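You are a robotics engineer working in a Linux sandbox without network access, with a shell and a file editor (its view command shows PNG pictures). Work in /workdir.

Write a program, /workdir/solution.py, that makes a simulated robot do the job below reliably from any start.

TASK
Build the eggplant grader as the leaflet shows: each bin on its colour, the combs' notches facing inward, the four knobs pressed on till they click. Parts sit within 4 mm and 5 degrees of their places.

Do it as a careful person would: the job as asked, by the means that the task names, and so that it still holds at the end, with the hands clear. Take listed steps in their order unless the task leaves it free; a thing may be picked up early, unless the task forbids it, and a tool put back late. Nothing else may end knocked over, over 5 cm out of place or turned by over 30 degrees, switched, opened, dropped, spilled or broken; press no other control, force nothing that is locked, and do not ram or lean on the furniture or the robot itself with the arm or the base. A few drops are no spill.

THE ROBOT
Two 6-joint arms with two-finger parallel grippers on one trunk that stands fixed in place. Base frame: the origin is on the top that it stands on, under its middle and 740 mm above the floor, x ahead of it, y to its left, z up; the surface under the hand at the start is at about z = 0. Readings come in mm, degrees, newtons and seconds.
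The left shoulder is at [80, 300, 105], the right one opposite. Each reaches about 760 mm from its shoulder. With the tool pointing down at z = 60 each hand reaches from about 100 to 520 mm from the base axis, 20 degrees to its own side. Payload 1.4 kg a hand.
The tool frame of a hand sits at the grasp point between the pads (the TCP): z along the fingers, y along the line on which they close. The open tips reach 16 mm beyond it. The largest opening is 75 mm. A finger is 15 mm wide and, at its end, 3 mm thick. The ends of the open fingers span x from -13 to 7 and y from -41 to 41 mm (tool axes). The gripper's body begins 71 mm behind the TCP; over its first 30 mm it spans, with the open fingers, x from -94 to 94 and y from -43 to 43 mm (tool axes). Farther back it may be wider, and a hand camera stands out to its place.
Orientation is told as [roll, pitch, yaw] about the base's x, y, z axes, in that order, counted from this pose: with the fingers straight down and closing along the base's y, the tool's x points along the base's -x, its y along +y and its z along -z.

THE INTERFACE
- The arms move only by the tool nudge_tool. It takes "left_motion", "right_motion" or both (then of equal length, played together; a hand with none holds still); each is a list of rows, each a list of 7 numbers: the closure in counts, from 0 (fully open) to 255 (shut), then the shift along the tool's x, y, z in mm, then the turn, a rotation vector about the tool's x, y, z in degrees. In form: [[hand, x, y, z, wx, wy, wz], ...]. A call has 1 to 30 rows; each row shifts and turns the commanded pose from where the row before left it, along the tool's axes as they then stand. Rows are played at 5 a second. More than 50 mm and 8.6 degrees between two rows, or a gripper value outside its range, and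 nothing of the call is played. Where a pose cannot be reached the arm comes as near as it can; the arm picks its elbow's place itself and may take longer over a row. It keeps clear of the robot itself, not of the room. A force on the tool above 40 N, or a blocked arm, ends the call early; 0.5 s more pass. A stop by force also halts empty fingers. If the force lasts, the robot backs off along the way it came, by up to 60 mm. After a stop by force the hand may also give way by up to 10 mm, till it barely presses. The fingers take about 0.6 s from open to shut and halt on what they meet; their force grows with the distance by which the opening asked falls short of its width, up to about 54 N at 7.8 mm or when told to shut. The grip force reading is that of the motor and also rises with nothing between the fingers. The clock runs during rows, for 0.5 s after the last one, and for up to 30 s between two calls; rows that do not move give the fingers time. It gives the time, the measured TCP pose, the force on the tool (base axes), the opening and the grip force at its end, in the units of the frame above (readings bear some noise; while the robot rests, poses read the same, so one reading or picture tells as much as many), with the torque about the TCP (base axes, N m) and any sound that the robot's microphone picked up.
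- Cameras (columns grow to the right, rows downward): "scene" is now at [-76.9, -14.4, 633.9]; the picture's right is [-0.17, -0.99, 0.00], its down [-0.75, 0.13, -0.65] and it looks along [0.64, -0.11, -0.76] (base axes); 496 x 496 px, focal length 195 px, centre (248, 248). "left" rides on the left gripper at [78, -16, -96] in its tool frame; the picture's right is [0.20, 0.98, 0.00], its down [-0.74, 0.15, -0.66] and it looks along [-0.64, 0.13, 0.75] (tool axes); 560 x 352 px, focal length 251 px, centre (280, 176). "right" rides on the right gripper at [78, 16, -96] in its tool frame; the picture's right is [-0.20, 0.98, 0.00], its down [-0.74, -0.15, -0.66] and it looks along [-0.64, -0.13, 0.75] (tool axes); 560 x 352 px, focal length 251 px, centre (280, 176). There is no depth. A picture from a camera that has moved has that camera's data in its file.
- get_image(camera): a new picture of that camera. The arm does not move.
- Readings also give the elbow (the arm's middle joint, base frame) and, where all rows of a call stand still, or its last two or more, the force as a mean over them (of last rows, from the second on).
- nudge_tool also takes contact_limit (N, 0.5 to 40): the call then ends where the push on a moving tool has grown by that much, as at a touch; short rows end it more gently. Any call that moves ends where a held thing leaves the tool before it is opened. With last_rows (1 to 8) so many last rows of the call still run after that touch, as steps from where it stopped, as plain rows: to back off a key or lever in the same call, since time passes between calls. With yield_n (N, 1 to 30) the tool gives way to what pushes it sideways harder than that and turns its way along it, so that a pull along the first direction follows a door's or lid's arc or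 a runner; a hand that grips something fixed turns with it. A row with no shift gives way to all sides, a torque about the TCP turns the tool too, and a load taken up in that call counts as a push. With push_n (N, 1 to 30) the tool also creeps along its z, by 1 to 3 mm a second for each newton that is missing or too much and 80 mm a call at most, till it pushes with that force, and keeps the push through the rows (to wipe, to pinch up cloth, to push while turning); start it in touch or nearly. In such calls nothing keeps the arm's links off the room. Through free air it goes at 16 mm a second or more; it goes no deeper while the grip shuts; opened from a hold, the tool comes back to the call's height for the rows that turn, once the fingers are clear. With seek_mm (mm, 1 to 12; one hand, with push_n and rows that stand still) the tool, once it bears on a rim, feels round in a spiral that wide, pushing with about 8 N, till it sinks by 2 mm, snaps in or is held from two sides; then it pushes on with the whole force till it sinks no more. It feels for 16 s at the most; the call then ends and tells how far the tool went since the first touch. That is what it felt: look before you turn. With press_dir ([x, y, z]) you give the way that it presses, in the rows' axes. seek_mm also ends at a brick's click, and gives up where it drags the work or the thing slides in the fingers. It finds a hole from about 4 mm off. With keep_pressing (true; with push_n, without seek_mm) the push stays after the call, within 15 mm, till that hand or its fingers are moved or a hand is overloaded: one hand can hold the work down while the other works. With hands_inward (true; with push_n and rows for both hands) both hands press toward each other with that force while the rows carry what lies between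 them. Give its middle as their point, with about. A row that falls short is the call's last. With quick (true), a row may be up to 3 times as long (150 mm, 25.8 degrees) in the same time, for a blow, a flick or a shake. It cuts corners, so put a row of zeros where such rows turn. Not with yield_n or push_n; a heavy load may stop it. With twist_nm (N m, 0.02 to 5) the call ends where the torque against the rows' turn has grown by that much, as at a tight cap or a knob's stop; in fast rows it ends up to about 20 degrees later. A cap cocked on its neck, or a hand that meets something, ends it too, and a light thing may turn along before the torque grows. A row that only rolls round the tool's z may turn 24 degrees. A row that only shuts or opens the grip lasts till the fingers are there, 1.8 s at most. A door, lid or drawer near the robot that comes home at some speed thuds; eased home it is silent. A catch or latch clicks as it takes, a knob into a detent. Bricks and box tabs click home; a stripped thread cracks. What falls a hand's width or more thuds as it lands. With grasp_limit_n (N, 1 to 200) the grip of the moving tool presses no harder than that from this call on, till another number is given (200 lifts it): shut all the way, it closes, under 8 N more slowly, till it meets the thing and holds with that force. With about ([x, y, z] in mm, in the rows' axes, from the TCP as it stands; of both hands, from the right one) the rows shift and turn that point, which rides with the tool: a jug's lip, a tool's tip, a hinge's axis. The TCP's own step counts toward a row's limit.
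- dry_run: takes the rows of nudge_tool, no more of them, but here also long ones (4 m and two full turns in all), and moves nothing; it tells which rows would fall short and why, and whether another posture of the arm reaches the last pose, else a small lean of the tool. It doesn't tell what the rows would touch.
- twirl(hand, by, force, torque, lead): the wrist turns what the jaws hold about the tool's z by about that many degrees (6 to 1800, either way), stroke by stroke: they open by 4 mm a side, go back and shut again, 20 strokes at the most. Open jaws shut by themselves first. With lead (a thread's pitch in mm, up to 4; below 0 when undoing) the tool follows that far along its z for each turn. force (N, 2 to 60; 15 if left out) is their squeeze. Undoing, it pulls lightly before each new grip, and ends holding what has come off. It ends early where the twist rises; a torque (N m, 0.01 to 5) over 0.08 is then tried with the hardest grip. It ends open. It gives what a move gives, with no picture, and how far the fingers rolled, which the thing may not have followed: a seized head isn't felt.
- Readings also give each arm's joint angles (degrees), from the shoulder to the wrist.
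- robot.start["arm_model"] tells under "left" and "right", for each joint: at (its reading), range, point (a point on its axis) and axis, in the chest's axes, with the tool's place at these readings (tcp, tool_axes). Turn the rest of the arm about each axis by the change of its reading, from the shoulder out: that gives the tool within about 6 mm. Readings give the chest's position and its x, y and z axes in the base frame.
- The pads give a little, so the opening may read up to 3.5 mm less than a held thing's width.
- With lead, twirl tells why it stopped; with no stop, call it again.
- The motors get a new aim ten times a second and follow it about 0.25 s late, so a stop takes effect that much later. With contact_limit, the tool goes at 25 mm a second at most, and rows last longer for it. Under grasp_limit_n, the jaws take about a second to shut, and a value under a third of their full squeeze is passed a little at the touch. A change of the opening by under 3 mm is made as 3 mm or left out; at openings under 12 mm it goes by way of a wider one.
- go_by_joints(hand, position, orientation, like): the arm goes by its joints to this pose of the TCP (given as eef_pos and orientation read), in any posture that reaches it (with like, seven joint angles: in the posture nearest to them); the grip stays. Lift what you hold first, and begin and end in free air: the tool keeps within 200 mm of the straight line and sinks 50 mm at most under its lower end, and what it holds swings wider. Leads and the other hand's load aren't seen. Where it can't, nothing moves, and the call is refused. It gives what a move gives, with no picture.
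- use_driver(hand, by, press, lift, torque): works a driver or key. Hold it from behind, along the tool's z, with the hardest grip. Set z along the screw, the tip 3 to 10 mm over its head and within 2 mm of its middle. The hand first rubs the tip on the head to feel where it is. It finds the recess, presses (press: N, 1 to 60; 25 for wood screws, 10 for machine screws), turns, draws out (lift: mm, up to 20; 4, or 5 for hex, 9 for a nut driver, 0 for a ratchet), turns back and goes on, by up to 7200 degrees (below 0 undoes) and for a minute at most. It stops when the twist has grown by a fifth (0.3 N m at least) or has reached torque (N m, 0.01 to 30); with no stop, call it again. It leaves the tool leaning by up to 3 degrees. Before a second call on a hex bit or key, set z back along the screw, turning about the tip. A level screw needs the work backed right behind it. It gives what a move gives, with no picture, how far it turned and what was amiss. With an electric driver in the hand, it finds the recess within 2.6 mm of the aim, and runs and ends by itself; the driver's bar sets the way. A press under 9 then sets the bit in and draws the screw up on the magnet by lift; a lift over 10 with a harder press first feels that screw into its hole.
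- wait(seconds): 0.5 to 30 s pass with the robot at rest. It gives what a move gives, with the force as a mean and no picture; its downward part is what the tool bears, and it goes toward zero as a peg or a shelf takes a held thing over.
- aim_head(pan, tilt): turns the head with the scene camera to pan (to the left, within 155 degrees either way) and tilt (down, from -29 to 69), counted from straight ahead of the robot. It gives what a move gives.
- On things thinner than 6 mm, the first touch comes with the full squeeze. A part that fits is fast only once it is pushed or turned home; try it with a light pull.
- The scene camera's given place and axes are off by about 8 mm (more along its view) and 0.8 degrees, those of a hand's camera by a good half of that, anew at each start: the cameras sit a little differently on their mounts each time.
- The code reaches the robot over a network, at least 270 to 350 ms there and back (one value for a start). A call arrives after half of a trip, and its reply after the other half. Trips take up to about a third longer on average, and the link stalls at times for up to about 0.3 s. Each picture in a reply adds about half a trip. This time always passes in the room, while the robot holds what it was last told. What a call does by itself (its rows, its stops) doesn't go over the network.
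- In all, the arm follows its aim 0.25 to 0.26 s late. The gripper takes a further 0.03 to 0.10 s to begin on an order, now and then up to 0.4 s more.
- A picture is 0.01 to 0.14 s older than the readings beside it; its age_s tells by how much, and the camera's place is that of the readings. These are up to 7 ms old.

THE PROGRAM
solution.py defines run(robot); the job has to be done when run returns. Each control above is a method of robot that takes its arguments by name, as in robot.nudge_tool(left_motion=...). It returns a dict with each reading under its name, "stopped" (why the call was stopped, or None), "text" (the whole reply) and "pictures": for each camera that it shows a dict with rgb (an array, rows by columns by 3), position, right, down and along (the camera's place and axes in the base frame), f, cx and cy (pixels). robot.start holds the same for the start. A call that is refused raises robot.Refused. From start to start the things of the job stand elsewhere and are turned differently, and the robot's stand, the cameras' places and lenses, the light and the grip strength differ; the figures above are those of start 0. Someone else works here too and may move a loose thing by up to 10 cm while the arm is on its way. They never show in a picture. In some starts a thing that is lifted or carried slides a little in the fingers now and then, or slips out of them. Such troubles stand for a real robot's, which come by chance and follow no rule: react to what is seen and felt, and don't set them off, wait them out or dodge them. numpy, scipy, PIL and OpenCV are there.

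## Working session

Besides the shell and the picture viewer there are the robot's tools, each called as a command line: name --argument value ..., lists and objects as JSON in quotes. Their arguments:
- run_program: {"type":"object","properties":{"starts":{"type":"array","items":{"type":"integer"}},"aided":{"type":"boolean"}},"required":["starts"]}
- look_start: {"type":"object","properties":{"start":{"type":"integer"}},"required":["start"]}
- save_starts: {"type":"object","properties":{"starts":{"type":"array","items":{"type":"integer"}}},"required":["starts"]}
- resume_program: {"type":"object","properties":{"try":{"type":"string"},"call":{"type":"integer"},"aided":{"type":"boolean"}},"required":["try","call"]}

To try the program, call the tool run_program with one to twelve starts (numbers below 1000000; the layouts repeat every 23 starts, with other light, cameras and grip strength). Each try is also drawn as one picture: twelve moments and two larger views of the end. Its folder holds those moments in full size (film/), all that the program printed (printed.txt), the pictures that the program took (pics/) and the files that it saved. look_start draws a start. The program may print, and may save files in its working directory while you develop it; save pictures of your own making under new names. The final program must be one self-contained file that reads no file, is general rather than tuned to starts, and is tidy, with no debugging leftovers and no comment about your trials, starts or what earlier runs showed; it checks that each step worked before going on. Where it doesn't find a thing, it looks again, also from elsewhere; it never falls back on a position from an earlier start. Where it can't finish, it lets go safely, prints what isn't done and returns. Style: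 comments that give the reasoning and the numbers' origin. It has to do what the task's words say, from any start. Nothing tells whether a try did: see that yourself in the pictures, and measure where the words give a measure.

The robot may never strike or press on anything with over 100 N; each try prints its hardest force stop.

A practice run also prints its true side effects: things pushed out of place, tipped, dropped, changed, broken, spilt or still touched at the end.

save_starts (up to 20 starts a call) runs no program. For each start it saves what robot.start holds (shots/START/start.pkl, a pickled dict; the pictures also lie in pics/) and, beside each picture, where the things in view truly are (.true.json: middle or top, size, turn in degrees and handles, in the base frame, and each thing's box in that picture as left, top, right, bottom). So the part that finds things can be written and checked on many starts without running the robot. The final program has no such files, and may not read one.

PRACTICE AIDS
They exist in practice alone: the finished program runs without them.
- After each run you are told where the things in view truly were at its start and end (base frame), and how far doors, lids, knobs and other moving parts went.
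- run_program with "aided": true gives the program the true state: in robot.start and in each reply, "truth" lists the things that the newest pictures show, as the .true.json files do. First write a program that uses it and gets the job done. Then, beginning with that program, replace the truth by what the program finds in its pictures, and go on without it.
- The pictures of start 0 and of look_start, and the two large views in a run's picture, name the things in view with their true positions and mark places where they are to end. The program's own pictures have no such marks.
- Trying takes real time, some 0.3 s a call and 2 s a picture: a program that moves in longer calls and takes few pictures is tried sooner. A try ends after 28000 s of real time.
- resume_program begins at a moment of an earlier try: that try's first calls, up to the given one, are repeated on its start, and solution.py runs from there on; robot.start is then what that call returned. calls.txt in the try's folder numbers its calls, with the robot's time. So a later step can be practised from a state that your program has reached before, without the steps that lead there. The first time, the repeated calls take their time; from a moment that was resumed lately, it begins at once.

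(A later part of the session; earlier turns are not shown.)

```bash
cd /workdir; cat dev/p40_belief.py dev/p50_arm.py
```

```text
# ---------------------------------------------------------------------------
# What is believed: one Kalman filter over the arms' errors and the things' poses
# ---------------------------------------------------------------------------

class Belief:
    """Mean x and covariance P.  Functions of x come with the entries that they use."""

    def __init__(self):
        self.x, self.P = np.zeros(0), np.zeros((0, 0))

    def add(self, spread):
        block = len(self.x) + np.arange(len(spread))
        self.x = np.r_[self.x, np.zeros(len(spread))]
        self.P = block_diag(self.P, np.diag(np.square(spread)))
        return block

    def loosen(self, block, spread):
        self.P[block, block] += np.square(spread)

    def fade(self, block, keep, spread):
        """Forget all but a share of what is known beyond the block's usual spread."""
        self.x[block] *= keep
        self.P[block] *= keep
        self.P[:, block] *= keep
        self.loosen(block, np.sqrt(1 - keep ** 2) * np.asarray(spread))

    def slopes(self, function, used):
        def of_used(values):
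            x = self.x.copy()
            x[used] = values
            return function(x)

        A = np.zeros((len(function(self.x)), len(self.x)))
        A[:, used] = jacobian(of_used, self.x[used])
        return A

    def covariance(self, function, used):
        A = self.slopes(function, used)
        return A @ self.P @ A.T

    def directions(self, function, used):
        """Columns D such that x + D w, with w of unit spread, covers all that function can tell."""
        A = self.slopes(function, used)
        values, vectors = np.linalg.eigh(A @ self.P @ A.T)
        return self.P @ A.T @ vectors[:, values > 1e-5] / np.sqrt(values[values > 1e-5])

    def take(self, D, w, cov):
        self.x = self.x + D @ w
        self.P = self.P - D @ (np.eye(len(w)) - cov) @ D.T

    def require(self, function, used):
        """Learn that function(x) is 0, give or take 1."""
        D = self.directions(function, used)
        w = np.zeros(D.shape[1])
        for _ in range(3):
            J = jacobian(lambda v: function(self.x + D @ v), w)
            H = J.T @ J + np.eye(len(w))
            w = w - np.linalg.solve(H, J.T @ function(self.x + D @ w) + w)
        self.take(D, w, np.linalg.inv(H))


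def spread(across, up, tilt, yaw):
    """Spreads of a pose (mm, degrees) for a parent whose z is up."""
    return np.array([across, across, up, tilt, tilt, yaw], float)


def difference(A, B):
    """Shift and turn from pose B to pose A, along the axes that both are given in."""
    return np.r_[A[:3, 3] - B[:3, 3], rotvec(A[:3, :3] @ B[:3, :3].T)]


class Thing:
    """Something whose pose is believed relative to its parent: a thing, a hand, or the table (None)."""

    def __init__(self, belief, name, shape, grain=4.0, period=180.0):
        self.belief, self.name, self.shape = belief, name, shape
        self.grain, self.period = grain, period      # step of a search for it; its yaw's period
        self.block = belief.add(np.zeros(6))
        self.parent = self.anchor = None
        self.seen = False                            # whether the newest picture showed it there
        self.missed = False                          # whether a picture showed that it is not there
        self.confirmed = False                       # whether a hand's camera has shown it there

    def found(self):
        return self.anchor is not None and (not isinstance(self.parent, Thing) or self.parent.found())

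    def relative(self, x=None):
        v = (self.belief.x if x is None else x)[self.block]
        return pose(self.anchor[:3, 3] + v[:3], turn(v[3:]) @ self.anchor[:3, :3])

    def pose(self, x=None):
        return self.parent.pose(x) @ self.relative(x) if self.parent else self.relative(x)

    def used(self):
        return np.r_[self.block, self.parent.used()] if self.parent else self.block

    def put(self, parent, T, unsure):
        self.parent, self.anchor = parent, T
        self.belief.fade(self.block, 0.0, unsure)

    def attach(self, parent, turned=np.eye(4)):
        """Change the parent (and the own axes, for ones that look alike), keeping what is known."""
        def relative(x):
            return (inv(parent.pose(x)) if parent else np.eye(4)) @ self.pose(x) @ turned

        belief, anchor = self.belief, relative(self.belief.x)
        F = np.eye(len(belief.x))
        F[self.block] = belief.slopes(lambda x: difference(relative(x), anchor), uses(self, parent))
        belief.P = F @ belief.P @ F.T
        belief.x[self.block] = 0
        self.parent, self.anchor = parent, anchor

    def loosen(self, unsure):
        self.belief.loosen(self.block, unsure)

    def rests_at(self, height):
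        """Learn that it stands level on its parent."""
        def off(x):
            T = self.relative(x)
            return np.r_[(T[2, 3] - height) / 0.15, T[:2, 2] / np.radians(0.1)]

        self.belief.require(off, self.block)


def uses(*owners):
    return np.unique(np.concatenate([owner.used() for owner in owners if owner]))


class Head:
    """The scene camera."""

    name = "scene"

    def __init__(self, belief, start):
        self.belief = belief
        self.picture = Picture(start["pictures"]["scene"])
        self.mount = belief.add([6, 6, 9, 0.8, 0.8, 0.8])          # as the interface tells
        self.play = belief.add(np.zeros(6))

    def note_picture(self, picture):
        self.picture = picture

    def camera(self, x=None):
        x = self.belief.x if x is None else x
        return self.picture.camera @ twist(x[self.mount] + x[self.play])

    def used(self):
        return np.r_[self.mount, self.play]

    def shake(self, share=1.0):
        self.belief.fade(self.play, 0.0, share * np.array([1, 1, 1, 0.2, 0.2, 0.2]))


# ---------------------------------------------------------------------------
# An arm: where its tool truly is, and how to get it somewhere
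# ---------------------------------------------------------------------------

# The true joint angles differ from the read ones (degrees; from pictures of a known board) by
JOINT_OFFSET = [2.0, 2.0, 2.0, 3.0, 2.5, 3.0]        # a fixed amount,
SAG = np.array([0, 0.07, 0.4, 0.5, 0.5, 0.5])        # this much for each N m of weight,
DRIFT = np.array([0.15, 0.15, 0.2, 0.25, 0.2, 0.25])  # a rest that changes with the posture,
PLAY = np.array([0.12, 0.03, 0.03, 0.04, 0.06, 0.08])  # and backlash, anew after each move.
LINK_MASSES = (1.4, 1.0, 0.5, 0.9)                   # kg: upper arm, forearm, wrist, hand
FRICTION_LAG = [0.2, 0.35, 0.35, 0.4, 0.3, 0.3]      # degrees that a joint trails its command
SLIP = np.array([1, 0.1, 1, 0.2, 1, 0.2])            # a held thing slides along the pads (tool axes)


def weight_moments(hand, q):
    """Moment of the arm's own weight about each joint (N m)."""
    T, points, axes = chain(hand, q)
    centres = [points[1:3].mean(0), points[2:4].mean(0), points[3], apply(T, (-44, 0, -110))]
    moments = np.zeros(6)
    for centre, mass, last in zip(centres, LINK_MASSES, (1, 2, 3, 5)):
        about = np.cross(centre - points, -9.81e-3 * mass * UP)
        moments[:last + 1] += (about * axes).sum(1)[:last + 1]
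    return moments


class Arm:
    """Joint angles are the true ones unless they are called read."""

    def __init__(self, robot, belief, hand, on_reply):
        self.robot, self.belief, self.name, self.on_reply = robot, belief, hand, on_reply
        self.picture = Picture(robot.start["pictures"][hand])
        self.command = read_pose(robot.start, hand)
        self.command_known = False
        self.given_mount = inv(self.command) @ self.picture.camera
        self.read = read_joints(robot.start, hand)
        self.closure = 0
        self.held = None
        self.offset = belief.add(JOINT_OFFSET)
        self.sag = belief.add(0.5 * SAG + 0.02)
        self.drift = belief.add(DRIFT)
        self.play = belief.add(PLAY)
        self.tool = belief.add([0.7, 0.7, 1.5, 0.15, 0.15, 0.15])
        self.mount = belief.add([3, 3, 6, 0.5, 0.5, 0.5])        # as the interface tells
        self.lead = np.zeros(6)                                  # what the command needs on top
        self.lag = np.array(FRICTION_LAG)
        self.note(robot.start)

    # --- where it is

    def note(self, reading):
        self._note_pose(read_pose(reading, self.name), read_joints(reading, self.name))
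        self.width = reading[self.name + "_width"]
        self.force = np.array(reading[self.name + "_wrist_force"], float)

    def note_picture(self, picture):
        self.picture = picture
        self._note_pose(picture.camera @ inv(self.given_mount), self.read)

    def _note_pose(self, T, otherwise):
        read = ik(self.name, T)                                  # finer than the angles' own reading
        if np.isnan(read).any():
            read = otherwise
        moved = np.abs(read - self.read).max()
        if moved > 0.2:
            self.belief.fade(self.drift, np.exp(-(moved / 40) ** 1.5), DRIFT)
            self.belief.fade(self.play, np.exp(-moved), PLAY)
            if self.held:
                self.held.loosen(SLIP * min(0.08 + 0.02 * moved, 0.6))
        self.read, self.moments = read, weight_moments(self.name, read)

    def error(self, x, moments):
        return x[self.offset] + x[self.drift] + x[self.play] + (SAG + x[self.sag]) * moments

    def joints(self, x=None):
        return self.read + self.error(self.belief.x if x is None else x, self.moments)

    def flange(self, x=None):
        return twist((self.belief.x if x is None else x)[self.tool])

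    def pose(self, x=None):
        return fk(self.name, self.joints(x)) @ self.flange(x)

    def lens(self, x=None):
        """The camera in the tool's axes."""
        return self.given_mount @ twist((self.belief.x if x is None else x)[self.mount])

    def camera(self, x=None):
        return self.pose(x) @ self.lens(x)

    def used(self):
        return np.r_[self.offset, self.sag, self.drift, self.play, self.tool, self.mount]

    def shake(self, share=1.0):
        self.belief.loosen(self.drift, share * DRIFT)

    def solve(self, T):
        return ik(self.name, T @ inv(self.flange()))

    def opening(self):
        return round(4 * float(self.width)) / 4

    @contextmanager
    def imagined_at(self, q):
        """For as long as this lasts, believe that the joints are at q."""
        read, self.read = self.read, self.read + q - self.joints()
        try:
            yield
        finally:
            self.read = read

    def balls(self):
        """Balls that cover the arm as it stands, in the base frame: links first, fingers last."""
        hand = hand_balls(self.name, self.opening())
        return np.r_[link_balls(*chain(self.name, self.joints())[1:]),
                     np.c_[apply(self.pose(), hand[:, :3]), hand[:, 3]]]

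    # --- moving

    def _send(self, rows, **options):
        """Play rows; false if they were cut short, when the command is where the tool stopped."""
        for first in range(0, len(rows), 30):
            reply = self.robot.nudge_tool(**{self.name + "_motion": rows[first:first + 30]}, **options)
            self.on_reply(reply)
            self.told = reply["text"]
            if reply["stopped"] or "out of reach" in reply["text"]:
                self.command, self.command_known = read_pose(reply, self.name), False
                return False
        return True

    def _row(self, step=np.eye(4)):
        return [self.closure] + untwist(step).tolist()

    def _follow(self, path, **options):
        """Lead the joints along a path, ahead of it by what friction and weight hold them back."""
        rows, before = [], self.joints()
        for q in path:
            read = q - self.error(self.belief.x, weight_moments(self.name, q))
            way = np.tanh((q - before) / 0.1)
            before = np.clip(before, q - 0.5, q + 0.5)
            start, self.command = self.command, fk(self.name, read + self.lead + self.lag * way)
            shift, angle = gap(start, self.command)
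            count = int(max(shift / 45, angle / 8)) + 1          # a row may have 50 mm and 8.6 degrees
            poses = [blend(start, self.command, k / count) for k in range(count + 1)]
            rows += [self._row(inv(a) @ b) for a, b in zip(poses, poses[1:])]
        return self._send(rows + [self._row()] * 2, **options), read - self.read, way

    def _learn(self, short, way):
        if np.abs(short).max() < 3:
            self.lead += 0.45 * short
            self.lag = np.clip(self.lag + 0.1 * short * way, 0.1, 1.2)

    def _fix_command(self):
        """Rows are steps from the command, so it has to be known; go_by_joints sets it outright."""
        angles = Rotation.from_matrix(self.command[:3, :3] @ DOWN).as_euler("xyz", degrees=True)
        try:
            self.on_reply(self.robot.go_by_joints(hand=self.name, position=self.command[:3, 3].tolist(),
                                                  orientation=angles.tolist()))
            self.command_known = True
        except self.robot.Refused:
            pass

    def run_through(self, corners):
        """Go along straight lines in joint space, through free air."""
        if not self.command_known and len(corners) and self.pose()[2, 3] > 60:
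            self._fix_command()
        path, start = [], self.joints()
        for end in corners:
            # Gently off and gently to rest, so that the arm doesn't cut corners or shake its load
            count = int(np.ceil(1.4 * max(sweep(self.name, start, end) / 36, np.abs(end - start).max() / 7)))
            shares = 0.5 - 0.5 * np.cos(np.pi * np.arange(1, count + 2) / (count + 1))
            path += [start + s * (end - start) for s in shares]
            start = end
        done, short, way = self._follow(path)
        if done:
            self._learn(short, way)
        return done

    def go(self, T, step=10.0, free=True, **options):
        """Take the tool straight to T, by step mm a row.  Unless free, it may be held back."""
        start = self.pose()
        shift, angle = gap(start, T)
        count = int(max(shift / step, angle * 4 / step)) + 1
        path = self.solve(np.array([blend(start, T, k / count) for k in range(1, count + 1)]))
        if joint_room(path).min() < -3:
            return False
        done, short, way = self._follow(path, **options)
        if done and free:
            self._learn(short, way)
        return done

    def settle(self, T, within, tries=4):
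        """Go to T, and again while friction leaves the tool farther off than within (mm)."""
        for _ in range(tries):
            if not self.go(T):
                return False
            shift, angle = gap(self.pose(), T)
            if max(shift, 1.5 * angle) < within:
                break
        return True

    def open_to(self, opening):
        closure = int(round(255 * (1 - opening / FULL_OPENING)))
        if closure != self.closure:
            self.closure = closure
            self._send([self._row()] * 3)


def sweep(hand, a, b):
    """About how far the tool, or what it holds, goes between two sets of joint angles (mm)."""
    T = fk(hand, np.linspace(a, b, 6))
    return sum(shift + 1.5 * angle for shift, angle in map(gap, T, T[1:]))
```

```bash
cd /workdir; cat dev/p60_world.py dev/p65_grips.py
```

```text
# ---------------------------------------------------------------------------
# The world: looking at things and finding them
# ---------------------------------------------------------------------------

TABLE_AREA = ((0, 760), (-720, 580))       # where things are searched for
FOUND_SCORE = 0.42                         # of a search; a plain view scores 0.7 and more
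GOOD_SHARE = 0.55                          # of a thing's edges; a plain view shows 0.7 and more
LOOK_ALIKE = {"white": ("white", "steel"), "steel": ("white", "steel"), "black": ("black", "brown")}


class World:
    def __init__(self, robot):
        self.robot = robot
        self.belief = Belief()
        self.head = Head(self.belief, robot.start)
        self.arms = [Arm(robot, self.belief, hand, self.note) for hand in HANDS]
        self.things = []
        self.stand = stand_shape()
        self.random = np.random.default_rng(0)

    def add(self, *args, **options):
        self.things.append(Thing(self.belief, *args, **options))
        return self.things[-1]

    def note(self, reply):
        for arm in self.arms:
            arm.note(reply)

    def other(self, arm):
        return self.arms[arm is self.arms[0]]

    def known(self):
        return [thing for thing in self.things if thing.found()]

    def family(self, thing):
        return [thing] + [t for child in self.things if child.parent is thing for t in self.family(child)]

    def save(self):
        return self.belief.x.copy(), self.belief.P.copy(), [(t.parent, t.anchor) for t in self.things]

    def restore(self, saved):
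        self.belief.x, self.belief.P = saved[0].copy(), saved[1].copy()
        for thing, (parent, anchor) in zip(self.things, saved[2]):
            thing.parent, thing.anchor = parent, anchor

    # --- what a camera should see

    def _owners(self):
        return self.known() + self.arms

    def _shapes(self):
        return [t.shape for t in self.known()] + [gripper_shape(arm.opening()) for arm in self.arms] + [self.stand]

    def _poses(self):
        return np.array([owner.pose() for owner in self._owners()] + [np.eye(4)])

    def _blinds(self, eye):
        """The balls of the arms (up to the hands' bodies) that hide things from a camera, in its axes."""
        balls = np.concatenate([arm.balls()[:LINK_BALLS + 7 * (arm is not eye)] for arm in self.arms])
        balls[:, :3] = apply(inv(eye.camera()), balls[:, :3])
        return balls[np.linalg.norm(balls[:, :3], axis=1) > balls[:, 3] + 10]

    def numbers(self, things):
        owners = self._owners()
        return [owners.index(t) for t in things]

    def outline(self, eye, things):
        return Outline(eye.picture, list(zip(self._shapes(), inv(eye.camera()) @ self._poses())),
                       self.numbers(things), self._blinds(eye))

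    # --- measuring

    def snap(self, eye):
        eye.note_picture(Picture(self.robot.get_image(camera=eye.name)["pictures"][eye.name]))

    def measure(self, eye, things, blur=12.0, guess=None):
        """Fit things to the eye's picture and believe it.  Gives support(things), as of a Fit.

        guess(place, size) may tell where the fit begins; place(w) is the first thing's pose in the camera.
        """
        belief, wanted, poses = self.belief, self.numbers(things), self._poses()
        moving = list(things) + [eye] * (eye in self.arms)

        def place(x):
            poses[self.numbers(moving)] = [owner.pose(x) for owner in moving]
            return inv(eye.camera(x)) @ poses

        before = place(belief.x)
        D = belief.directions(lambda x: np.concatenate([difference(*pair) for pair in
                                                        zip(place(x)[wanted], before[wanted])]), uses(eye, *things))
        w = guess(lambda v: place(belief.x + D @ v)[wanted[0]], D.shape[1]) if guess else np.zeros(D.shape[1])
        fit = Fit(eye.picture, self._shapes(), wanted, self._blinds(eye), lambda v: place(belief.x + D @ v), w, blur)
        belief.take(D, fit.w, fit.cov)
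        return lambda some=things: fit.support(self.numbers(some))

    def best_of(self, attempts, least, enough=0.85):
        """Make attempts, each from the present belief, and keep the one that gives the most.

        Gives that much.  If it is no more than least, the belief stays as it was.
        """
        saved = best = self.save()
        most = 0.0
        for attempt in attempts:
            value = attempt()
            if value > max(most, least):
                best = self.save()
            most = max(most, value)
            self.restore(saved)
            if most > enough:
                break
        self.restore(best)
        return most

    def sight_fingers(self, arm):
        """Learn from the fingers in a picture how the hand's camera sits on its mount."""
        def attempt():
            return self.measure(arm, [arm], 8.0, lambda _, size: 0.9 * self.random.normal(size=size))()[1]

        self.snap(arm)
        return self.best_of([attempt] * 8, GOOD_SHARE) > GOOD_SHARE

    def align(self, eye, thing):
        """Measure a thing that may lie far from where the picture should show it.  Gives its share."""
        def attempt():
            count, share = self.measure(eye, family, 6.0, lambda place, size: best_guess(
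                eye.picture, self._marks(thing), place, size, self.random))()
            return share * (count >= 10)

        family = self.family(thing)
        return self.best_of([attempt] * 3, GOOD_SHARE, 0.7)

    def look(self, eye):
        self.snap(eye)
        self.study(eye)

    def study(self, eye):
        """Learn from the eye's picture about all things in it, and notice those that have moved."""
        known = self.known()
        if not known:
            return
        counts = np.bincount(self.outline(eye, known).body, minlength=len(known))
        for thing in known:
            thing.seen = False
        things = [t for t, count in zip(known, counts) if count >= 10]
        if not things:
            return
        saved = self.save()
        support = self.measure(eye, things)
        if support()[1] < GOOD_SHARE:              # perhaps it is the camera that is elsewhere
            first = self.save()
            self.restore(saved)
            eye.shake(4)
            shaken, second = self.save(), self.measure(eye, things)
            if second()[1] > support()[1] + 0.1:
                support, saved = second, shaken
            else:
                self.restore(first)
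        shares = {t: support([t]) for t in things}
        doubtful = [t for t in things if shares[t][1] < GOOD_SHARE]
        if doubtful:
            self.restore(saved)
            if len(doubtful) < len(things):
                self.measure(eye, [t for t in things if t not in doubtful])
        for thing in things:
            count, share = shares[thing]
            if thing in doubtful and count >= 10:
                share = self._look_closer(eye, thing)
            thing.seen = share > 0.45 and count >= 10
            thing.missed = share < 0.3 and count >= 20 or thing.missed and not thing.seen

    def _look_closer(self, eye, thing):
        """Try whether a thing has slipped or been moved.  Gives the share of its edges found."""
        def loosened(what, unsure):
            what.loosen(unsure)
            return self.measure(eye, self.family(what))()[1] - 0.12

        def searched():
            return self.find(eye, root, reach=150) - 0.15

        root = thing
        while isinstance(root.parent, Thing):
            root = root.parent
        attempts = [lambda: self.measure(eye, [thing])()[1]]
        if thing.parent:
            attempts.append(lambda: loosened(thing, 5 * SLIP if thing.parent in self.arms else spread(4, 3, 2, 2)))
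        if not root.parent:
            attempts += [lambda: loosened(root, spread(5, 0, 0, 3)), searched]
        return self.best_of(attempts, 0.4, GOOD_SHARE)

    # --- searching

    def _marks(self, thing):
        """The marks of a thing and of what lies on it, in its axes."""
        marks = [(paint, heights, *np.array(pair, float)) for paint, heights, *pair in thing.shape.marks]
        return marks + [(paint, heights, *apply(child.relative(), pair)) for child in self.things
                        if child.parent is thing for paint, heights, *pair in self._marks(child)]

    def _hidden(self, eye, family):
        """Gives hidden(paint, height): the pixels where other things may hide or mimic such a mark."""
        picture, to_camera = eye.picture, inv(eye.camera())
        robot = np.zeros((picture.height, picture.width), np.uint8)
        for ball in self._blinds(eye):
            if ball[2] > ball[3] / 2:
                cv2.fillConvexPoly(robot, picture.silhouette(ball[:3] + ball[3] * BALL_CORNERS), 1)
        owners = self.known() + [None] * 3
        solids = [(owner, PAINTS[paint], apply(T, corners))
                  for owner, shape, T in zip(owners, self._shapes(), self._poses()) if owner not in family
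                  for corners, paint in zip(shape.corners, shape.paints)]

        def hidden(paint, height):
            mask = robot.copy()
            for owner, other, corners in solids:
                if owner is None or other in LOOK_ALIKE.get(paint, (paint,)) or corners[:, 2].max() > height + 15:
                    seen = apply(to_camera, corners)
                    if seen[:, 2].max() > 10:
                        cv2.fillConvexPoly(mask, picture.silhouette(seen), 1)
            return cv2.dilate(mask, np.ones((5, 5), np.uint8)) > 0

        return hidden

    def candidates(self, eye, thing, reach=None):
        """Search the eye's picture for a thing on the table, with what lies on it: [(score, pose)]."""
        height = -thing.shape.low[2]
        marks = [(paint, heights, on + height * UP, beside + height * UP) for paint, heights, on, beside in self._marks(thing)]
        area = [(c - reach, c + reach) for c in thing.pose()[:2, 3]] if reach else TABLE_AREA
        peaks = search(eye.picture, eye.camera(), marks, self._hidden(eye, self.family(thing)), area,
                       thing.grain, thing.period)
        return [(score, flat(x, y, yaw, height)) for score, x, y, yaw in peaks]

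    def find(self, eye, thing, reach=None, least=FOUND_SCORE):
        """Search for a thing, and believe the place that shows most of its edges.  Gives that share, or 0."""
        def attempt(score, T):
            thing.put(None, T, spread(15, 0.1, 0.05, 6))
            size = eye.picture.f / np.linalg.norm(eye.camera()[:3, 3] - T[:3, 3])      # pixels a mm
            count, share = self.measure(eye, self.family(thing), max(2.0, 1.5 * thing.grain * size))()
            return (share - (peaks[0][0] - score)) * (count >= 8)

        peaks = self.candidates(eye, thing, reach)
        share = self.best_of([partial(attempt, *peak) for peak in peaks if peak[0] > least], 0.5)
        if share <= 0.5:
            return 0.0
        thing.seen, thing.missed = True, False
        return share

    def verify(self, eye, thing):
        """Whether the eye's picture shows a thing well and whole enough to be sure of it, at or near its place."""
        family = self.family(thing)
        size = eye.picture.f / np.linalg.norm(eye.camera()[:3, 3] - thing.pose()[:3, 3])
        ends = apply(inv(eye.camera()) @ thing.pose(), thing.shape.hull()[::2])
        if size < 0.6 or eye.picture.inside(eye.picture.project(ends)).mean() < 0.5:
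            return False

        def as_believed():
            count, share = self.measure(eye, family)()
            return (share + 0.03) * (count >= 10)

        return self.best_of([as_believed, lambda: self.find(eye, thing, reach=80)], GOOD_SHARE) > GOOD_SHARE


# ---------------------------------------------------------------------------
# How the parts may be held, and where they belong
# ---------------------------------------------------------------------------

PINCH = 9.0                  # the pads hold best this far beyond the TCP
BACK_OFF = 45.0              # a hand comes and goes this far along its fingers
LEANS = np.arange(-52.5, 53, 7.5)
HALF_TURN = flat(0, 0, 180)


def backed(T, distance=BACK_OFF):
    return T @ pose((0, 0, -distance))


def raised(T, height):
    return T + height * (pose(UP) - np.eye(4))


def placed(T, balls):
    """Centres (..., n, 3) of balls that ride with the poses T (..., 4, 4)."""
    return balls[:, :3] @ np.swapaxes(T[..., :3, :3], -1, -2) + T[..., None, :3, 3]


class Grips:
    """The tool poses, in a part's axes, at which it can be pinched, each with a cost."""

    def __init__(self, shape, pinches, width, wide, alike=(np.eye(4), HALF_TURN)):
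        """pinches: (point, direction of closing, cost); wide: the opening to come with;
        alike: the turns that leave the part looking the same."""
        self.width, self.wide, self.alike = width, wide, np.array(alike)
        self.loose = max(width + 8, 13.0)         # smaller openings are reached by way of a wider one
        poses, costs = [], []
        for point, across, cost in pinches:
            for y in (across, -across):
                for lean in LEANS:
                    z = rot(y, lean) @ unit(y * y[2] - UP)
                    poses.append(pose(point - PINCH * z, np.c_[np.cross(y, z), y, z]))
                    costs.append(cost + (lean / 45) ** 2)
        poses, room = np.array(poses), np.inf
        for hand in HANDS:
            balls = hand_balls(hand, wide)
            for back in (0, 15, 30):
                far = shape.distance(placed(backed(poses, back), balls), balls[:, 3] + 12)
                room = np.minimum(room, (far - 1.15 * balls[:, 3]).min(1))
        self.poses = poses[room > 2.5]
        self.costs = (costs + ramp(room, 6, 2.5))[room > 2.5]
        corners = shape.hull()
        edges = [dotted([a, b], 10) for a in corners for b in corners if (b > a).sum() == 1 and (b >= a).all()]
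        self.outline = np.unique(np.concatenate(edges), axis=0)


def bin_grips(shape):
    """By a wall: the gap between two bins is too narrow for a finger.  The walls slope by 3.5 degrees."""
    pinches = []
    for k in (-1, 1):
        pinches += [(np.array([k * 26.2, y, 30]), rot("y", 3.3 * k)[:, 0], abs(y) / 40) for y in (-30, -15, 0, 15, 30)]
        pinches += [(np.array([x, k * 73.6, 30]), rot("x", -4 * k)[:, 1], 2.0) for x in (-10, 0, 10)]
    return Grips(shape, pinches, 2.0, 24.0)


def comb_grips(shape, colour):
    """Below the pockets; the farther from the middle, the more its weight twists it in the fingers."""
    pinches = [(np.array([0, y, COMB_TOP[colour] - 21]), np.eye(3)[0], (y / 28) ** 2) for y in range(-50, 51, 10)]
    return Grips(shape, pinches, 16.0, 34.0, [np.eye(4)])


def rod_grips(shape):
    pinches = [(np.array([0.0, y, 0]), rot("y", roll)[:, 0], (y / 25) ** 2 + (roll / 45) ** 2)
               for y in (-30, -15, 0, 15, 30) for roll in range(-40, 41, 10)]
    return Grips(shape, pinches, 2 * ROD_RADIUS, 22.0,
                 [pose(R=rot("z", end) @ rot("y", roll)) for end in (0, 180) for roll in range(-80, 81, 10)])


def keeper_grips(shape):
    pinches = [(np.array([0, y, z]), np.eye(3)[0], (y / 40) ** 2 + (z - 8.5) / 4)
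               for y in range(-60, 61, 15) for z in (8.5, 10, 11.5)]
    return Grips(shape, pinches, 16.0, 34.0)


def knob_grips(shape):
    pinches = [(z * UP, rot("z", yaw)[:, 0], (z - 9) / 4) for yaw in range(0, 180, 15) for z in (9, 10.5, 12)]
    return Grips(shape, pinches, 2 * KNOB_RADIUS, 36.0, [flat(0, 0, yaw) for yaw in range(0, 360, 15)])


class Seat:
    """Where a part belongs: a pose in its parent's axes."""

    def __init__(self, parent, T, depth, play, ends, lift=None):
        """depth: how far the part sinks after it can first touch; play: how far off it may be then;
        ends: [(point of the part, the thing that takes it)]; lift: height at which it is in the open."""
        self.parent, self.T, self.depth, self.play, self.ends = parent, T, depth, play, ends
        self.lift = lift or depth + 20
        self.points = np.array([point for point, _ in ends], float)

    def relative(self):
        return self.T

    def pose(self):
        return self.parent.pose() @ self.relative() if self.parent else self.relative()

    def way_in(self):
        """The part's poses, relative to its seat: just before it can touch, and from there on."""
        heights = [self.depth] + [self.depth - 4] * (self.depth > 8) + [-1.0]
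        return [pose(height * UP) for height in heights]

    def miss(self, T, offset=np.eye(4)):
        """From where the ends should be with the part at this offset to where they are with it at T."""
        return apply(T, self.points) - apply(self.pose() @ offset, self.points)


class RodSeat(Seat):
    """Between a pocket of the tall comb and the one across from it, wherever the combs stand."""

    def __init__(self, base, combs, number):
        super().__init__(base, None, POCKET_DEPTH, 2.0, [((0, -ROD_HALF, 0), combs[0]), ((0, ROD_HALF, 0), combs[1])])
        self.pockets = [(comb, (POCKET_BACK, k * POCKETS[comb.colour][number], COMB_TOP[comb.colour] - POCKET_DEPTH + ROD_RADIUS))
                        for comb, k in zip(combs, (1, -1))]

    def relative(self):
        a, b = (apply(comb.relative(), pocket) for comb, pocket in self.pockets)
        along = unit(b - a)
        across = unit(np.cross(along, UP))
        return pose((a + b) / 2, np.c_[across, along, np.cross(across, along)])

    def way_in(self):
        """A rod is round and finds the pockets sideways, but has just 1 mm to spare at each end.

        So one end goes in first, well short of its pocket's back, and then slides up against it.
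        """
        def at(slide, low, high):
            return pose((0, slide, (low + high) / 2), rot("x", np.degrees((high - low) / (2 * ROD_HALF))))

        return [at(3.5, 12.5, 24), at(3.5, 5, 17), at(-2.2, 5, 17), at(-2.2, 3, 4), at(0, -1, -1)]
```

```bash
cd /workdir; cat dev/p70_plan.py dev/p80_survey.py
```

```text
# ---------------------------------------------------------------------------
# Planning: keeping clear, routes, views and grasps
# ---------------------------------------------------------------------------

FREE_AREA = ((-330, 640), (-570, 480))     # clear of the walls; so is the table around things that lie beyond
TRAVEL_GAP = 15.0                          # mm: more than a moving arm strays from its path
REST = np.array([0.0, -33.0, 104.0, 63.0, 90.0, 0.0])      # the hand drawn in, 260 mm up
JOINT_WEIGHT = np.array([7.0, 7.0, 6.0, 3.5, 3.5, 2.0])    # about the mm that a degree moves the hand

Move = namedtuple("Move", "cost arm grasp alike seat")


class Planner:
    def __init__(self, world):
        self.world, self.random = world, world.random

    def clearance(self, arm, q, opening=None, ignore=(), floor=0.0, others=None):
        """For joint angles (n, 6): the least distance from the arm and its load to anything, up to 30 mm.

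        others: the balls of the other arm, if not as it stands.
        """
        world, q = self.world, np.reshape(q, (-1, 6))
        if len(q) > 200:
            return np.concatenate([self.clearance(arm, part, opening, ignore, floor, others)
                                   for part in np.array_split(q, len(q) // 200 + 1)])
        hand = hand_balls(arm.name, opening or arm.opening())
        if arm.held and arm.held not in ignore:
            load = apply(arm.held.relative(), arm.held.grips.outline)
            hand = np.r_[hand, np.c_[load, np.zeros(len(load))]]
        T, points, axes = chain(arm.name, q)
        links, in_hand = link_balls(points, axes), placed(T @ arm.flange(), hand)
        centres = np.concatenate([links[:, 2:, :3], in_hand], 1)
        radii = np.r_[link_balls(*chain(arm.name, REST)[1:])[2:, 3] + 8, hand[:, 3] + 4 * (hand[:, 3] > 0)]
        things = [t for t in world.known() if t.parent is not arm and t not in ignore]
        bodies = [(t.shape, t.pose()) for t in things] + [(world.stand, np.eye(4))]
        hulls = [apply(T, shape.hull()) for shape, T in bodies]
        area = np.array(FREE_AREA, float).T
        for t in world.known():
            if not t.parent and t.name != "leaflet":
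                corners = apply(t.pose(), t.shape.hull())[:, :2]
                area = np.array([np.minimum(area[0], corners.min(0) - 65), np.maximum(area[1], corners.max(0) + 65)])
        inside = np.minimum(centres[..., :2] - area[0], area[1] - centres[..., :2]).min(-1)
        above = centres[..., 2] - floor * (np.arange(len(radii)) > 2)      # the upper arm cannot rise
        room = np.minimum(np.minimum(above, inside) - radii, 30.0)
        for (shape, T), hull in zip(bodies, hulls):
            low, high = hull.min(0), hull.max(0)
            near = np.nonzero(centres[..., 2] - radii < high[2] + 30)
            some, reach = centres[near], radii[near[1]] + 30
            rows = ((some[:, :2] > low[:2] - reach[:, None]) & (some[:, :2] < high[:2] + reach[:, None])).all(1)
            near, reach = (near[0][rows], near[1][rows]), reach[rows]
            room[near] = np.minimum(room[near], shape.distance(apply(inv(T), some[rows]), reach) - reach + 30)
        room = room.min(1)
        # The robot refuses poses that come near itself.
        own = np.linalg.norm(in_hand[:, ::3, None] - links[:, None, :6, :3], axis=3) - hand[::3, 3, None] - links[:, None, :6, 3]
        others = world.other(arm).balls() if others is None else others
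        others = others[(others[:, 3] > 0) | (np.arange(len(others)) % 4 == 0)]
        rows = (radii > 0) | (np.arange(len(radii)) % 4 == 0)
        apart = cdist(centres[:, rows].reshape(-1, 3), others[:, :3]) - others[:, 3]
        apart = apart.min(1).reshape(len(q), rows.sum()) - radii[rows]
        return np.minimum(room, np.minimum(own.min((1, 2), initial=99) - 5, apart.min(1) - 5))

    # --- routes

    def route(self, arm, goal, floor=0.0):
        """Corners of a path in joint space that keeps clear, or None.  It may begin and end in a tight spot."""
        start = arm.joints()
        ends = fk(arm.name, [start, goal])[:, :3, 3]
        tight = self.clearance(arm, [start, goal], floor=floor)

        def free(q):
            far = cdist(fk(arm.name, q)[:, :3, 3], ends)
            return self.clearance(arm, q, floor=floor) >= np.minimum(TRAVEL_GAP, (tight - 2 + 0.2 * far).min(1))

        def passable(a, b):
            q = np.linspace(a, b, int(sweep(arm.name, a, b) / 9) + 3)
            return free(q[2::5]).all() and free(q).all()

        if passable(start, goal):
            return [goal]
        for count, width in ((60, 1.0), (250, 2.0)):
            nodes = start + self.random.uniform(-0.4, 1.4, (count, 1)).clip(0, 1) * (goal - start)
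            nodes[:, 1:4] += self.random.uniform(0, 0.9, (count, 1)) * (REST - nodes)[:, 1:4]
            nodes += width * self.random.normal(size=(count, 6)) * [4, 4, 4, 6, 6, 8]
            nodes = nodes[joint_room(nodes) > 2]
            nodes = np.r_[[start, goal], nodes[self.clearance(arm, nodes, floor=floor) > TRAVEL_GAP + 5]]
            lengths = cdist(nodes * JOINT_WEIGHT, nodes * JOINT_WEIGHT) + 60
            lengths[0, 1] = lengths[1, 0] = np.inf
            checked = set()
            for _ in range(count):                 # only the edges of the shortest path so far are checked
                before, path = dijkstra(lengths, indices=0, return_predecessors=True)[1], [1]
                while before[path[0]] >= 0:
                    path.insert(0, before[path[0]])
                if len(path) == 1:
                    break
                for a, b in zip(path, path[1:]):
                    if (a, b) not in checked and not passable(nodes[a], nodes[b]):
                        lengths[a, b] = lengths[b, a] = np.inf
                        break
                    checked.add((a, b))
                else:
                    return list(nodes[path[1:]])
        return None

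    def way_out(self, arm, T, least):
        """The tool pose straight above T, by least or more, from which the arm can best travel."""
        heights = least + np.arange(0, 90, 10.0)
        q = arm.solve(np.array([raised(T, height) for height in heights]))
        count = max(int(np.cumprod(joint_room(q) > 1).sum()), 1)
        room = self.clearance(arm, np.nan_to_num(q[:count]))
        return raised(T, heights[np.argmax(np.minimum(room, TRAVEL_GAP + 3) - 0.02 * heights[:count])])

    # --- views

    def views(self, arm, target, distances, gap=TRAVEL_GAP + 5, **options):
        """Joint angles, in the clear, at which the target lies in the picture's free half, beyond the fingers."""
        count, picture = 5000, arm.picture
        pixels = self.random.uniform([picture.centre[0] - 110, 50], [picture.centre[0] + 110, 130], (count, 2))
        cameras = np.tile(np.eye(4), (count, 1, 1))
        cameras[:, :3, :3] = Rotation.from_quat(self.random.normal(size=(count, 4))).as_matrix()
        sight = np.einsum("nij,nj->ni", cameras[:, :3, :3], unit(picture.rays(pixels)))
        cameras[:, :3, 3] = target - sight * self.random.uniform(*distances, (count, 1))
        q = arm.solve(cameras[sight[:, 2] < -0.2] @ inv(arm.lens()))
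        q = q[(joint_room(q) > 4) & (np.abs(q[:, 0]) < 100)]
        return q[self.clearance(arm, q, **options) >= gap] if len(q) else q

    def blur(self, eye, thing, ends):
        """For each (point, other thing): how unsure a picture leaves the point's place on the other (3 x 3)."""
        world = self.world
        outline = world.outline(eye, [thing] + [other for other in {other for _, other in ends} if other])
        known = np.diag(spread(4, 4, 3, 3) ** -2)

        def unsure(what, frame):
            rows = outline.body == world.numbers([what])[0]
            return np.linalg.inv(outline.information(rows, frame) + known)[:3, :3]

        frames = [inv(eye.camera()) @ pose(apply(thing.pose(), point)) for point, _ in ends]
        return np.array([unsure(thing, frame) + (unsure(other, frame) if other else 0)
                         for frame, (_, other) in zip(frames, ends)])

    def best_view(self, arm, views, thing, ends, besides=None):
        """Which of these views adds most to what the camera besides shows."""
        given = np.linalg.inv(self.blur(besides, thing, ends)) if besides else 0

        def rate(q):
            with arm.imagined_at(q):
                unsure = np.linalg.inv(np.linalg.inv(self.blur(arm, thing, ends)) + given)
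            way = np.linalg.norm((q - arm.joints()) * JOINT_WEIGHT)
            return np.einsum("nii,i->", unsure, [1, 1, 0.4]) * (1 + way / 1500)

        return sorted(views[:40], key=rate)

    # --- grasps

    def _strain(self, arm, tools, lift):
        """A cost for working at these tool poses, by the nearness of joint stops; infinite if out of reach."""
        room = np.min([joint_room(arm.solve(T)) for T in (tools, backed(tools), raised(tools, lift))], 0)
        return np.where(room > 3, 2 * ramp(room, 18, 3) ** 2, np.inf)

    def _crowding(self, arm, tools, part, opening):
        """A cost for the nearness of other things to the hand, at these poses and on the way there."""
        q = arm.solve(np.array([backed(tools, back) for back in (0, 20, BACK_OFF)]))
        with self.world.other(arm).imagined_at(REST):
            others = self.world.other(arm).balls()[:3]
        room = self.clearance(arm, q, opening, [part], floor=-8, others=others).reshape(3, -1).min(0)
        balls = hand_balls(arm.name, opening)
        lowest = (placed(tools, balls)[..., 2] - 1.2 * balls[:, 3]).min(1)
        return np.where((room > 2) & (lowest > 1), 2 * ramp(room, 9, 2), np.inf)

    def _costs(self, arm, part, T, seat):
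        """Costs [alike, grasp] of taking a part from T to a seat, the things around left aside."""
        grips = part.grips
        there = seat.pose() @ grips.alike[:, None] @ grips.poses
        # A rod that was taken from one side and is put down from the other has its fingers askew.
        askew = (there[..., 2, 1] / 0.6) ** 2 + np.where(there[..., 2, 2] > -0.5, np.inf, 0)
        return grips.costs + self._strain(arm, T @ grips.poses, 35) + self._strain(arm, there, seat.lift) + askew

    def ease(self, part, T, seat):
        return min(self._costs(arm, part, T, seat).min() for arm in self.world.arms)

    def direct(self, part, T, seat, banned=()):
        """The cheapest Move that takes a part from T to a seat in one grasp, or None."""
        grips, moves = part.grips, []
        for arm in self.world.arms:
            costs = self._costs(arm, part, T, seat)
            for other, grasp in banned:
                if other is arm:
                    costs += 3 * np.exp(-np.linalg.norm(grips.poses[:, :3, :3] - grasp[:3, :3], axis=(1, 2)) ** 2 / 0.2)
            usable = np.argsort(costs.min(0))[:min(np.isfinite(costs.min(0)).sum(), 250)]
            if not len(usable):
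                continue
            costs = costs[:, usable] + self._crowding(arm, T @ grips.poses[usable], part, grips.wide)
            best = np.argsort(costs, axis=None)[:min(np.isfinite(costs).sum(), 250)]
            if not len(best):
                continue
            alike, grasp = np.unravel_index(best, costs.shape)
            there = seat.pose() @ grips.alike[alike] @ grips.poses[usable[grasp]]
            total = costs[alike, grasp] + self._crowding(arm, there, part, grips.loose)
            k = total.argmin()
            if np.isfinite(total[k]):
                moves.append(Move(total[k], arm, grips.poses[usable[grasp[k]]], grips.alike[alike[k]], seat))
        return min(moves, key=lambda move: move.cost, default=None)

    def free_spots(self, part, count=400):
        """Seats for a part on the table, with room around."""
        world, height = self.world, -part.shape.low[2]
        spots = np.array([flat(*v, height) for v in self.random.uniform([110, -480, 0], [540, 380, 360], (count, 3))])
        points = placed(spots, part.grips.outline)
        room = np.min([shape.distance(apply(inv(T), points), 40).min(1) for shape, T in
                       [(t.shape, t.pose()) for t in world.known() if t is not part] + [(world.stand, np.eye(4))]], 0)
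        room = np.minimum(room, (np.array(FREE_AREA)[:, 1] - 30 - points[..., :2]).min((1, 2)))
        ends = [(point, None) for point in (part.shape.low, part.shape.high)]
        return [Seat(None, T, 0.0, 8.0, ends) for T in spots[(room > 25) & (points[..., 0].min(1) > 40)]]

    def move(self, part, seat, banned=()):
        """The next Move toward a seat: there, or to a spot on the table from which it can be taken anew."""
        T = part.pose()
        best = self.direct(part, T, seat, banned)
        if best and best.cost < 6:
            return best

        def promise(spot):
            return self.ease(part, T, spot) + self.ease(part, spot.pose(), seat)

        spots = self.free_spots(part, 3000 if len(part.grips.alike) < 3 else 100)
        for hope, k in sorted((promise(spot), k) for k, spot in enumerate(spots))[:12]:
            if best and hope + 4 > best.cost:
                break
            first, second = self.direct(part, T, spots[k], banned), self.direct(part, spots[k].pose(), seat)
            if first and second and (not best or first.cost + second.cost + 4 < best.cost):
                best = first._replace(cost=first.cost + second.cost + 4)
        return best


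# ---------------------------------------------------------------------------
# Getting about, and finding out where everything is
# ---------------------------------------------------------------------------

class Mishap(Exception):
    """A step did not go as planned."""


class Scout:
    """Moves the arms through free air and looks for things."""

    def __init__(self, world, planner):
        self.world, self.planner = world, planner

    def floor(self):
        """Height up to which things that are not yet found may stand."""
        return max([t.shape.high[2] + 10 for t in self.world.things if not t.found()], default=0.0)

    def travel(self, arm, goal):
        for _ in range(3):
            corners = self.planner.route(arm, goal, self.floor())
            if corners is None:
                raise Mishap(f"no free way for the {arm.name} arm")
            if arm.run_through(corners):
                return
            if arm.held and arm.width < arm.held.grips.width - 5:
                raise Mishap(f"the {arm.held.name} slipped out")
        raise Mishap(f"the {arm.name} arm is blocked")

    def rest(self, arm, swing=0.0):
        """Draw the hand in and up, swung outward by so many degrees."""
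        goal = REST + [swing if arm.name == "left" else -swing, 0, 0, 0, 0, 0]
        if np.abs(arm.joints() - goal)[1:].max() > 3:
            self.travel(arm, np.r_[np.clip(arm.joints()[0], -30, 30), REST[1:]])
        if abs(arm.joints()[0] - goal[0]) > 3:
            arm.run_through([goal])

    def visit(self, arm, views):
        """Go to the first of these views that there is a way to; false if there is none."""
        for q in views[:4]:
            with suppress(Mishap):
                self.travel(arm, q)
                return True
        return False

    def find_missing(self, eye, least):
        """Search the eye's picture for all that is not yet found; true if nothing is missing then."""
        world = self.world
        for thing in world.things:
            if not thing.parent and not thing.found():
                world.find(eye, thing, least=least)
        return len(world.known()) == len(world.things)

    def overview(self, least):
        """Look over the table with the scene camera, with the arms swung this way and that."""
        world = self.world
        for swing in (65, -25, 30):
            for arm in world.arms:
                self.rest(arm, swing)
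            world.look(world.head)
            if self.find_missing(world.head, least):
                break
        for arm in world.arms:
            self.rest(arm)

    def tune(self, arm, base):
        """Learn how the camera sits on the hand, and from looks at the base how the arm errs."""
        world, planner = self.world, self.planner
        for opening in (FULL_OPENING, 15, 45):
            arm.open_to(opening)
            world.sight_fingers(arm)
        good = 0
        for _ in range(6):
            # At first the hand may be some centimetres from where it is read.
            views = planner.views(arm, base.pose()[:3, 3], (300, 420), floor=max(self.floor(), 110 if good else 150))
            if good:
                views = views[np.argsort(-np.linalg.norm(views[:8] - arm.joints(), axis=1))]
            else:
                views = planner.best_view(arm, views, base, [((0, 0, 0), None)])
            if self.visit(arm, views):
                world.snap(arm)
                good += world.align(arm, base) > GOOD_SHARE
            if good == 3:
                return self.rest(arm)
        raise Mishap(f"the {arm.name} hand's camera does not show the base")

    def nearest_first(self, point):
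        return sorted(self.world.arms, key=lambda arm: np.linalg.norm(ARM_AXIS[arm.name] - point))

    def look_at(self, point, thing=None, arms=None):
        """Take a picture of a point on the table, or a thing there, from close by.  Gives the arm used."""
        for arm in arms or self.nearest_first(point):
            self.rest(self.world.other(arm))
            views = self.planner.views(arm, point, (200, 340), floor=max(self.floor(), 60))
            if thing:
                ends = [(end, None) for end in (thing.shape.low, thing.shape.high)]
                views = self.planner.best_view(arm, views, thing, ends)
            else:
                views = sorted(views[:12], key=lambda q: np.linalg.norm((fk(arm.name, q) @ arm.lens())[:2, 3] - point[:2]))
            if self.visit(arm, views):
                self.world.look(arm)
                return arm
        return None

    def confirm(self, thing):
        """Check from close by what was found from afar; forget it if it is not there."""
        world = self.world
        for _ in range(2):
            family = world.family(thing)
            main = family[len(family) // 2]
            arm = self.look_at(apply(main.pose(), (main.shape.low + main.shape.high) / 2), main)
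            if not arm:
                continue
            for other in world.known():
                if not other.parent and not other.confirmed:
                    other.confirmed = world.verify(arm, other)
            self.find_missing(arm, 0.7)
            if thing.confirmed:
                return
        thing.anchor = None

    def survey(self):
        """Find everything that is not yet found, and confirm it."""
        world = self.world
        spots = [np.array([x, y, 0.0]) for y in (-480, 330, -220, 60) for x in (200, 480)]
        for attempt in range(3 * len(spots) + len(world.things)):
            doubtful = [t for t in world.known() if not t.parent and not t.confirmed]
            if doubtful:
                self.confirm(doubtful[0])
            elif len(world.known()) < len(world.things):
                spots = spots[1:] + spots[:1]
                arm = self.look_at(spots[-1])
                if arm:
                    self.find_missing(arm, 0.65 if attempt < 2 * len(spots) else FOUND_SCORE)
            else:
                return
        raise Mishap("not found: " + ", ".join(t.name for t in world.things if not t.found()))
```

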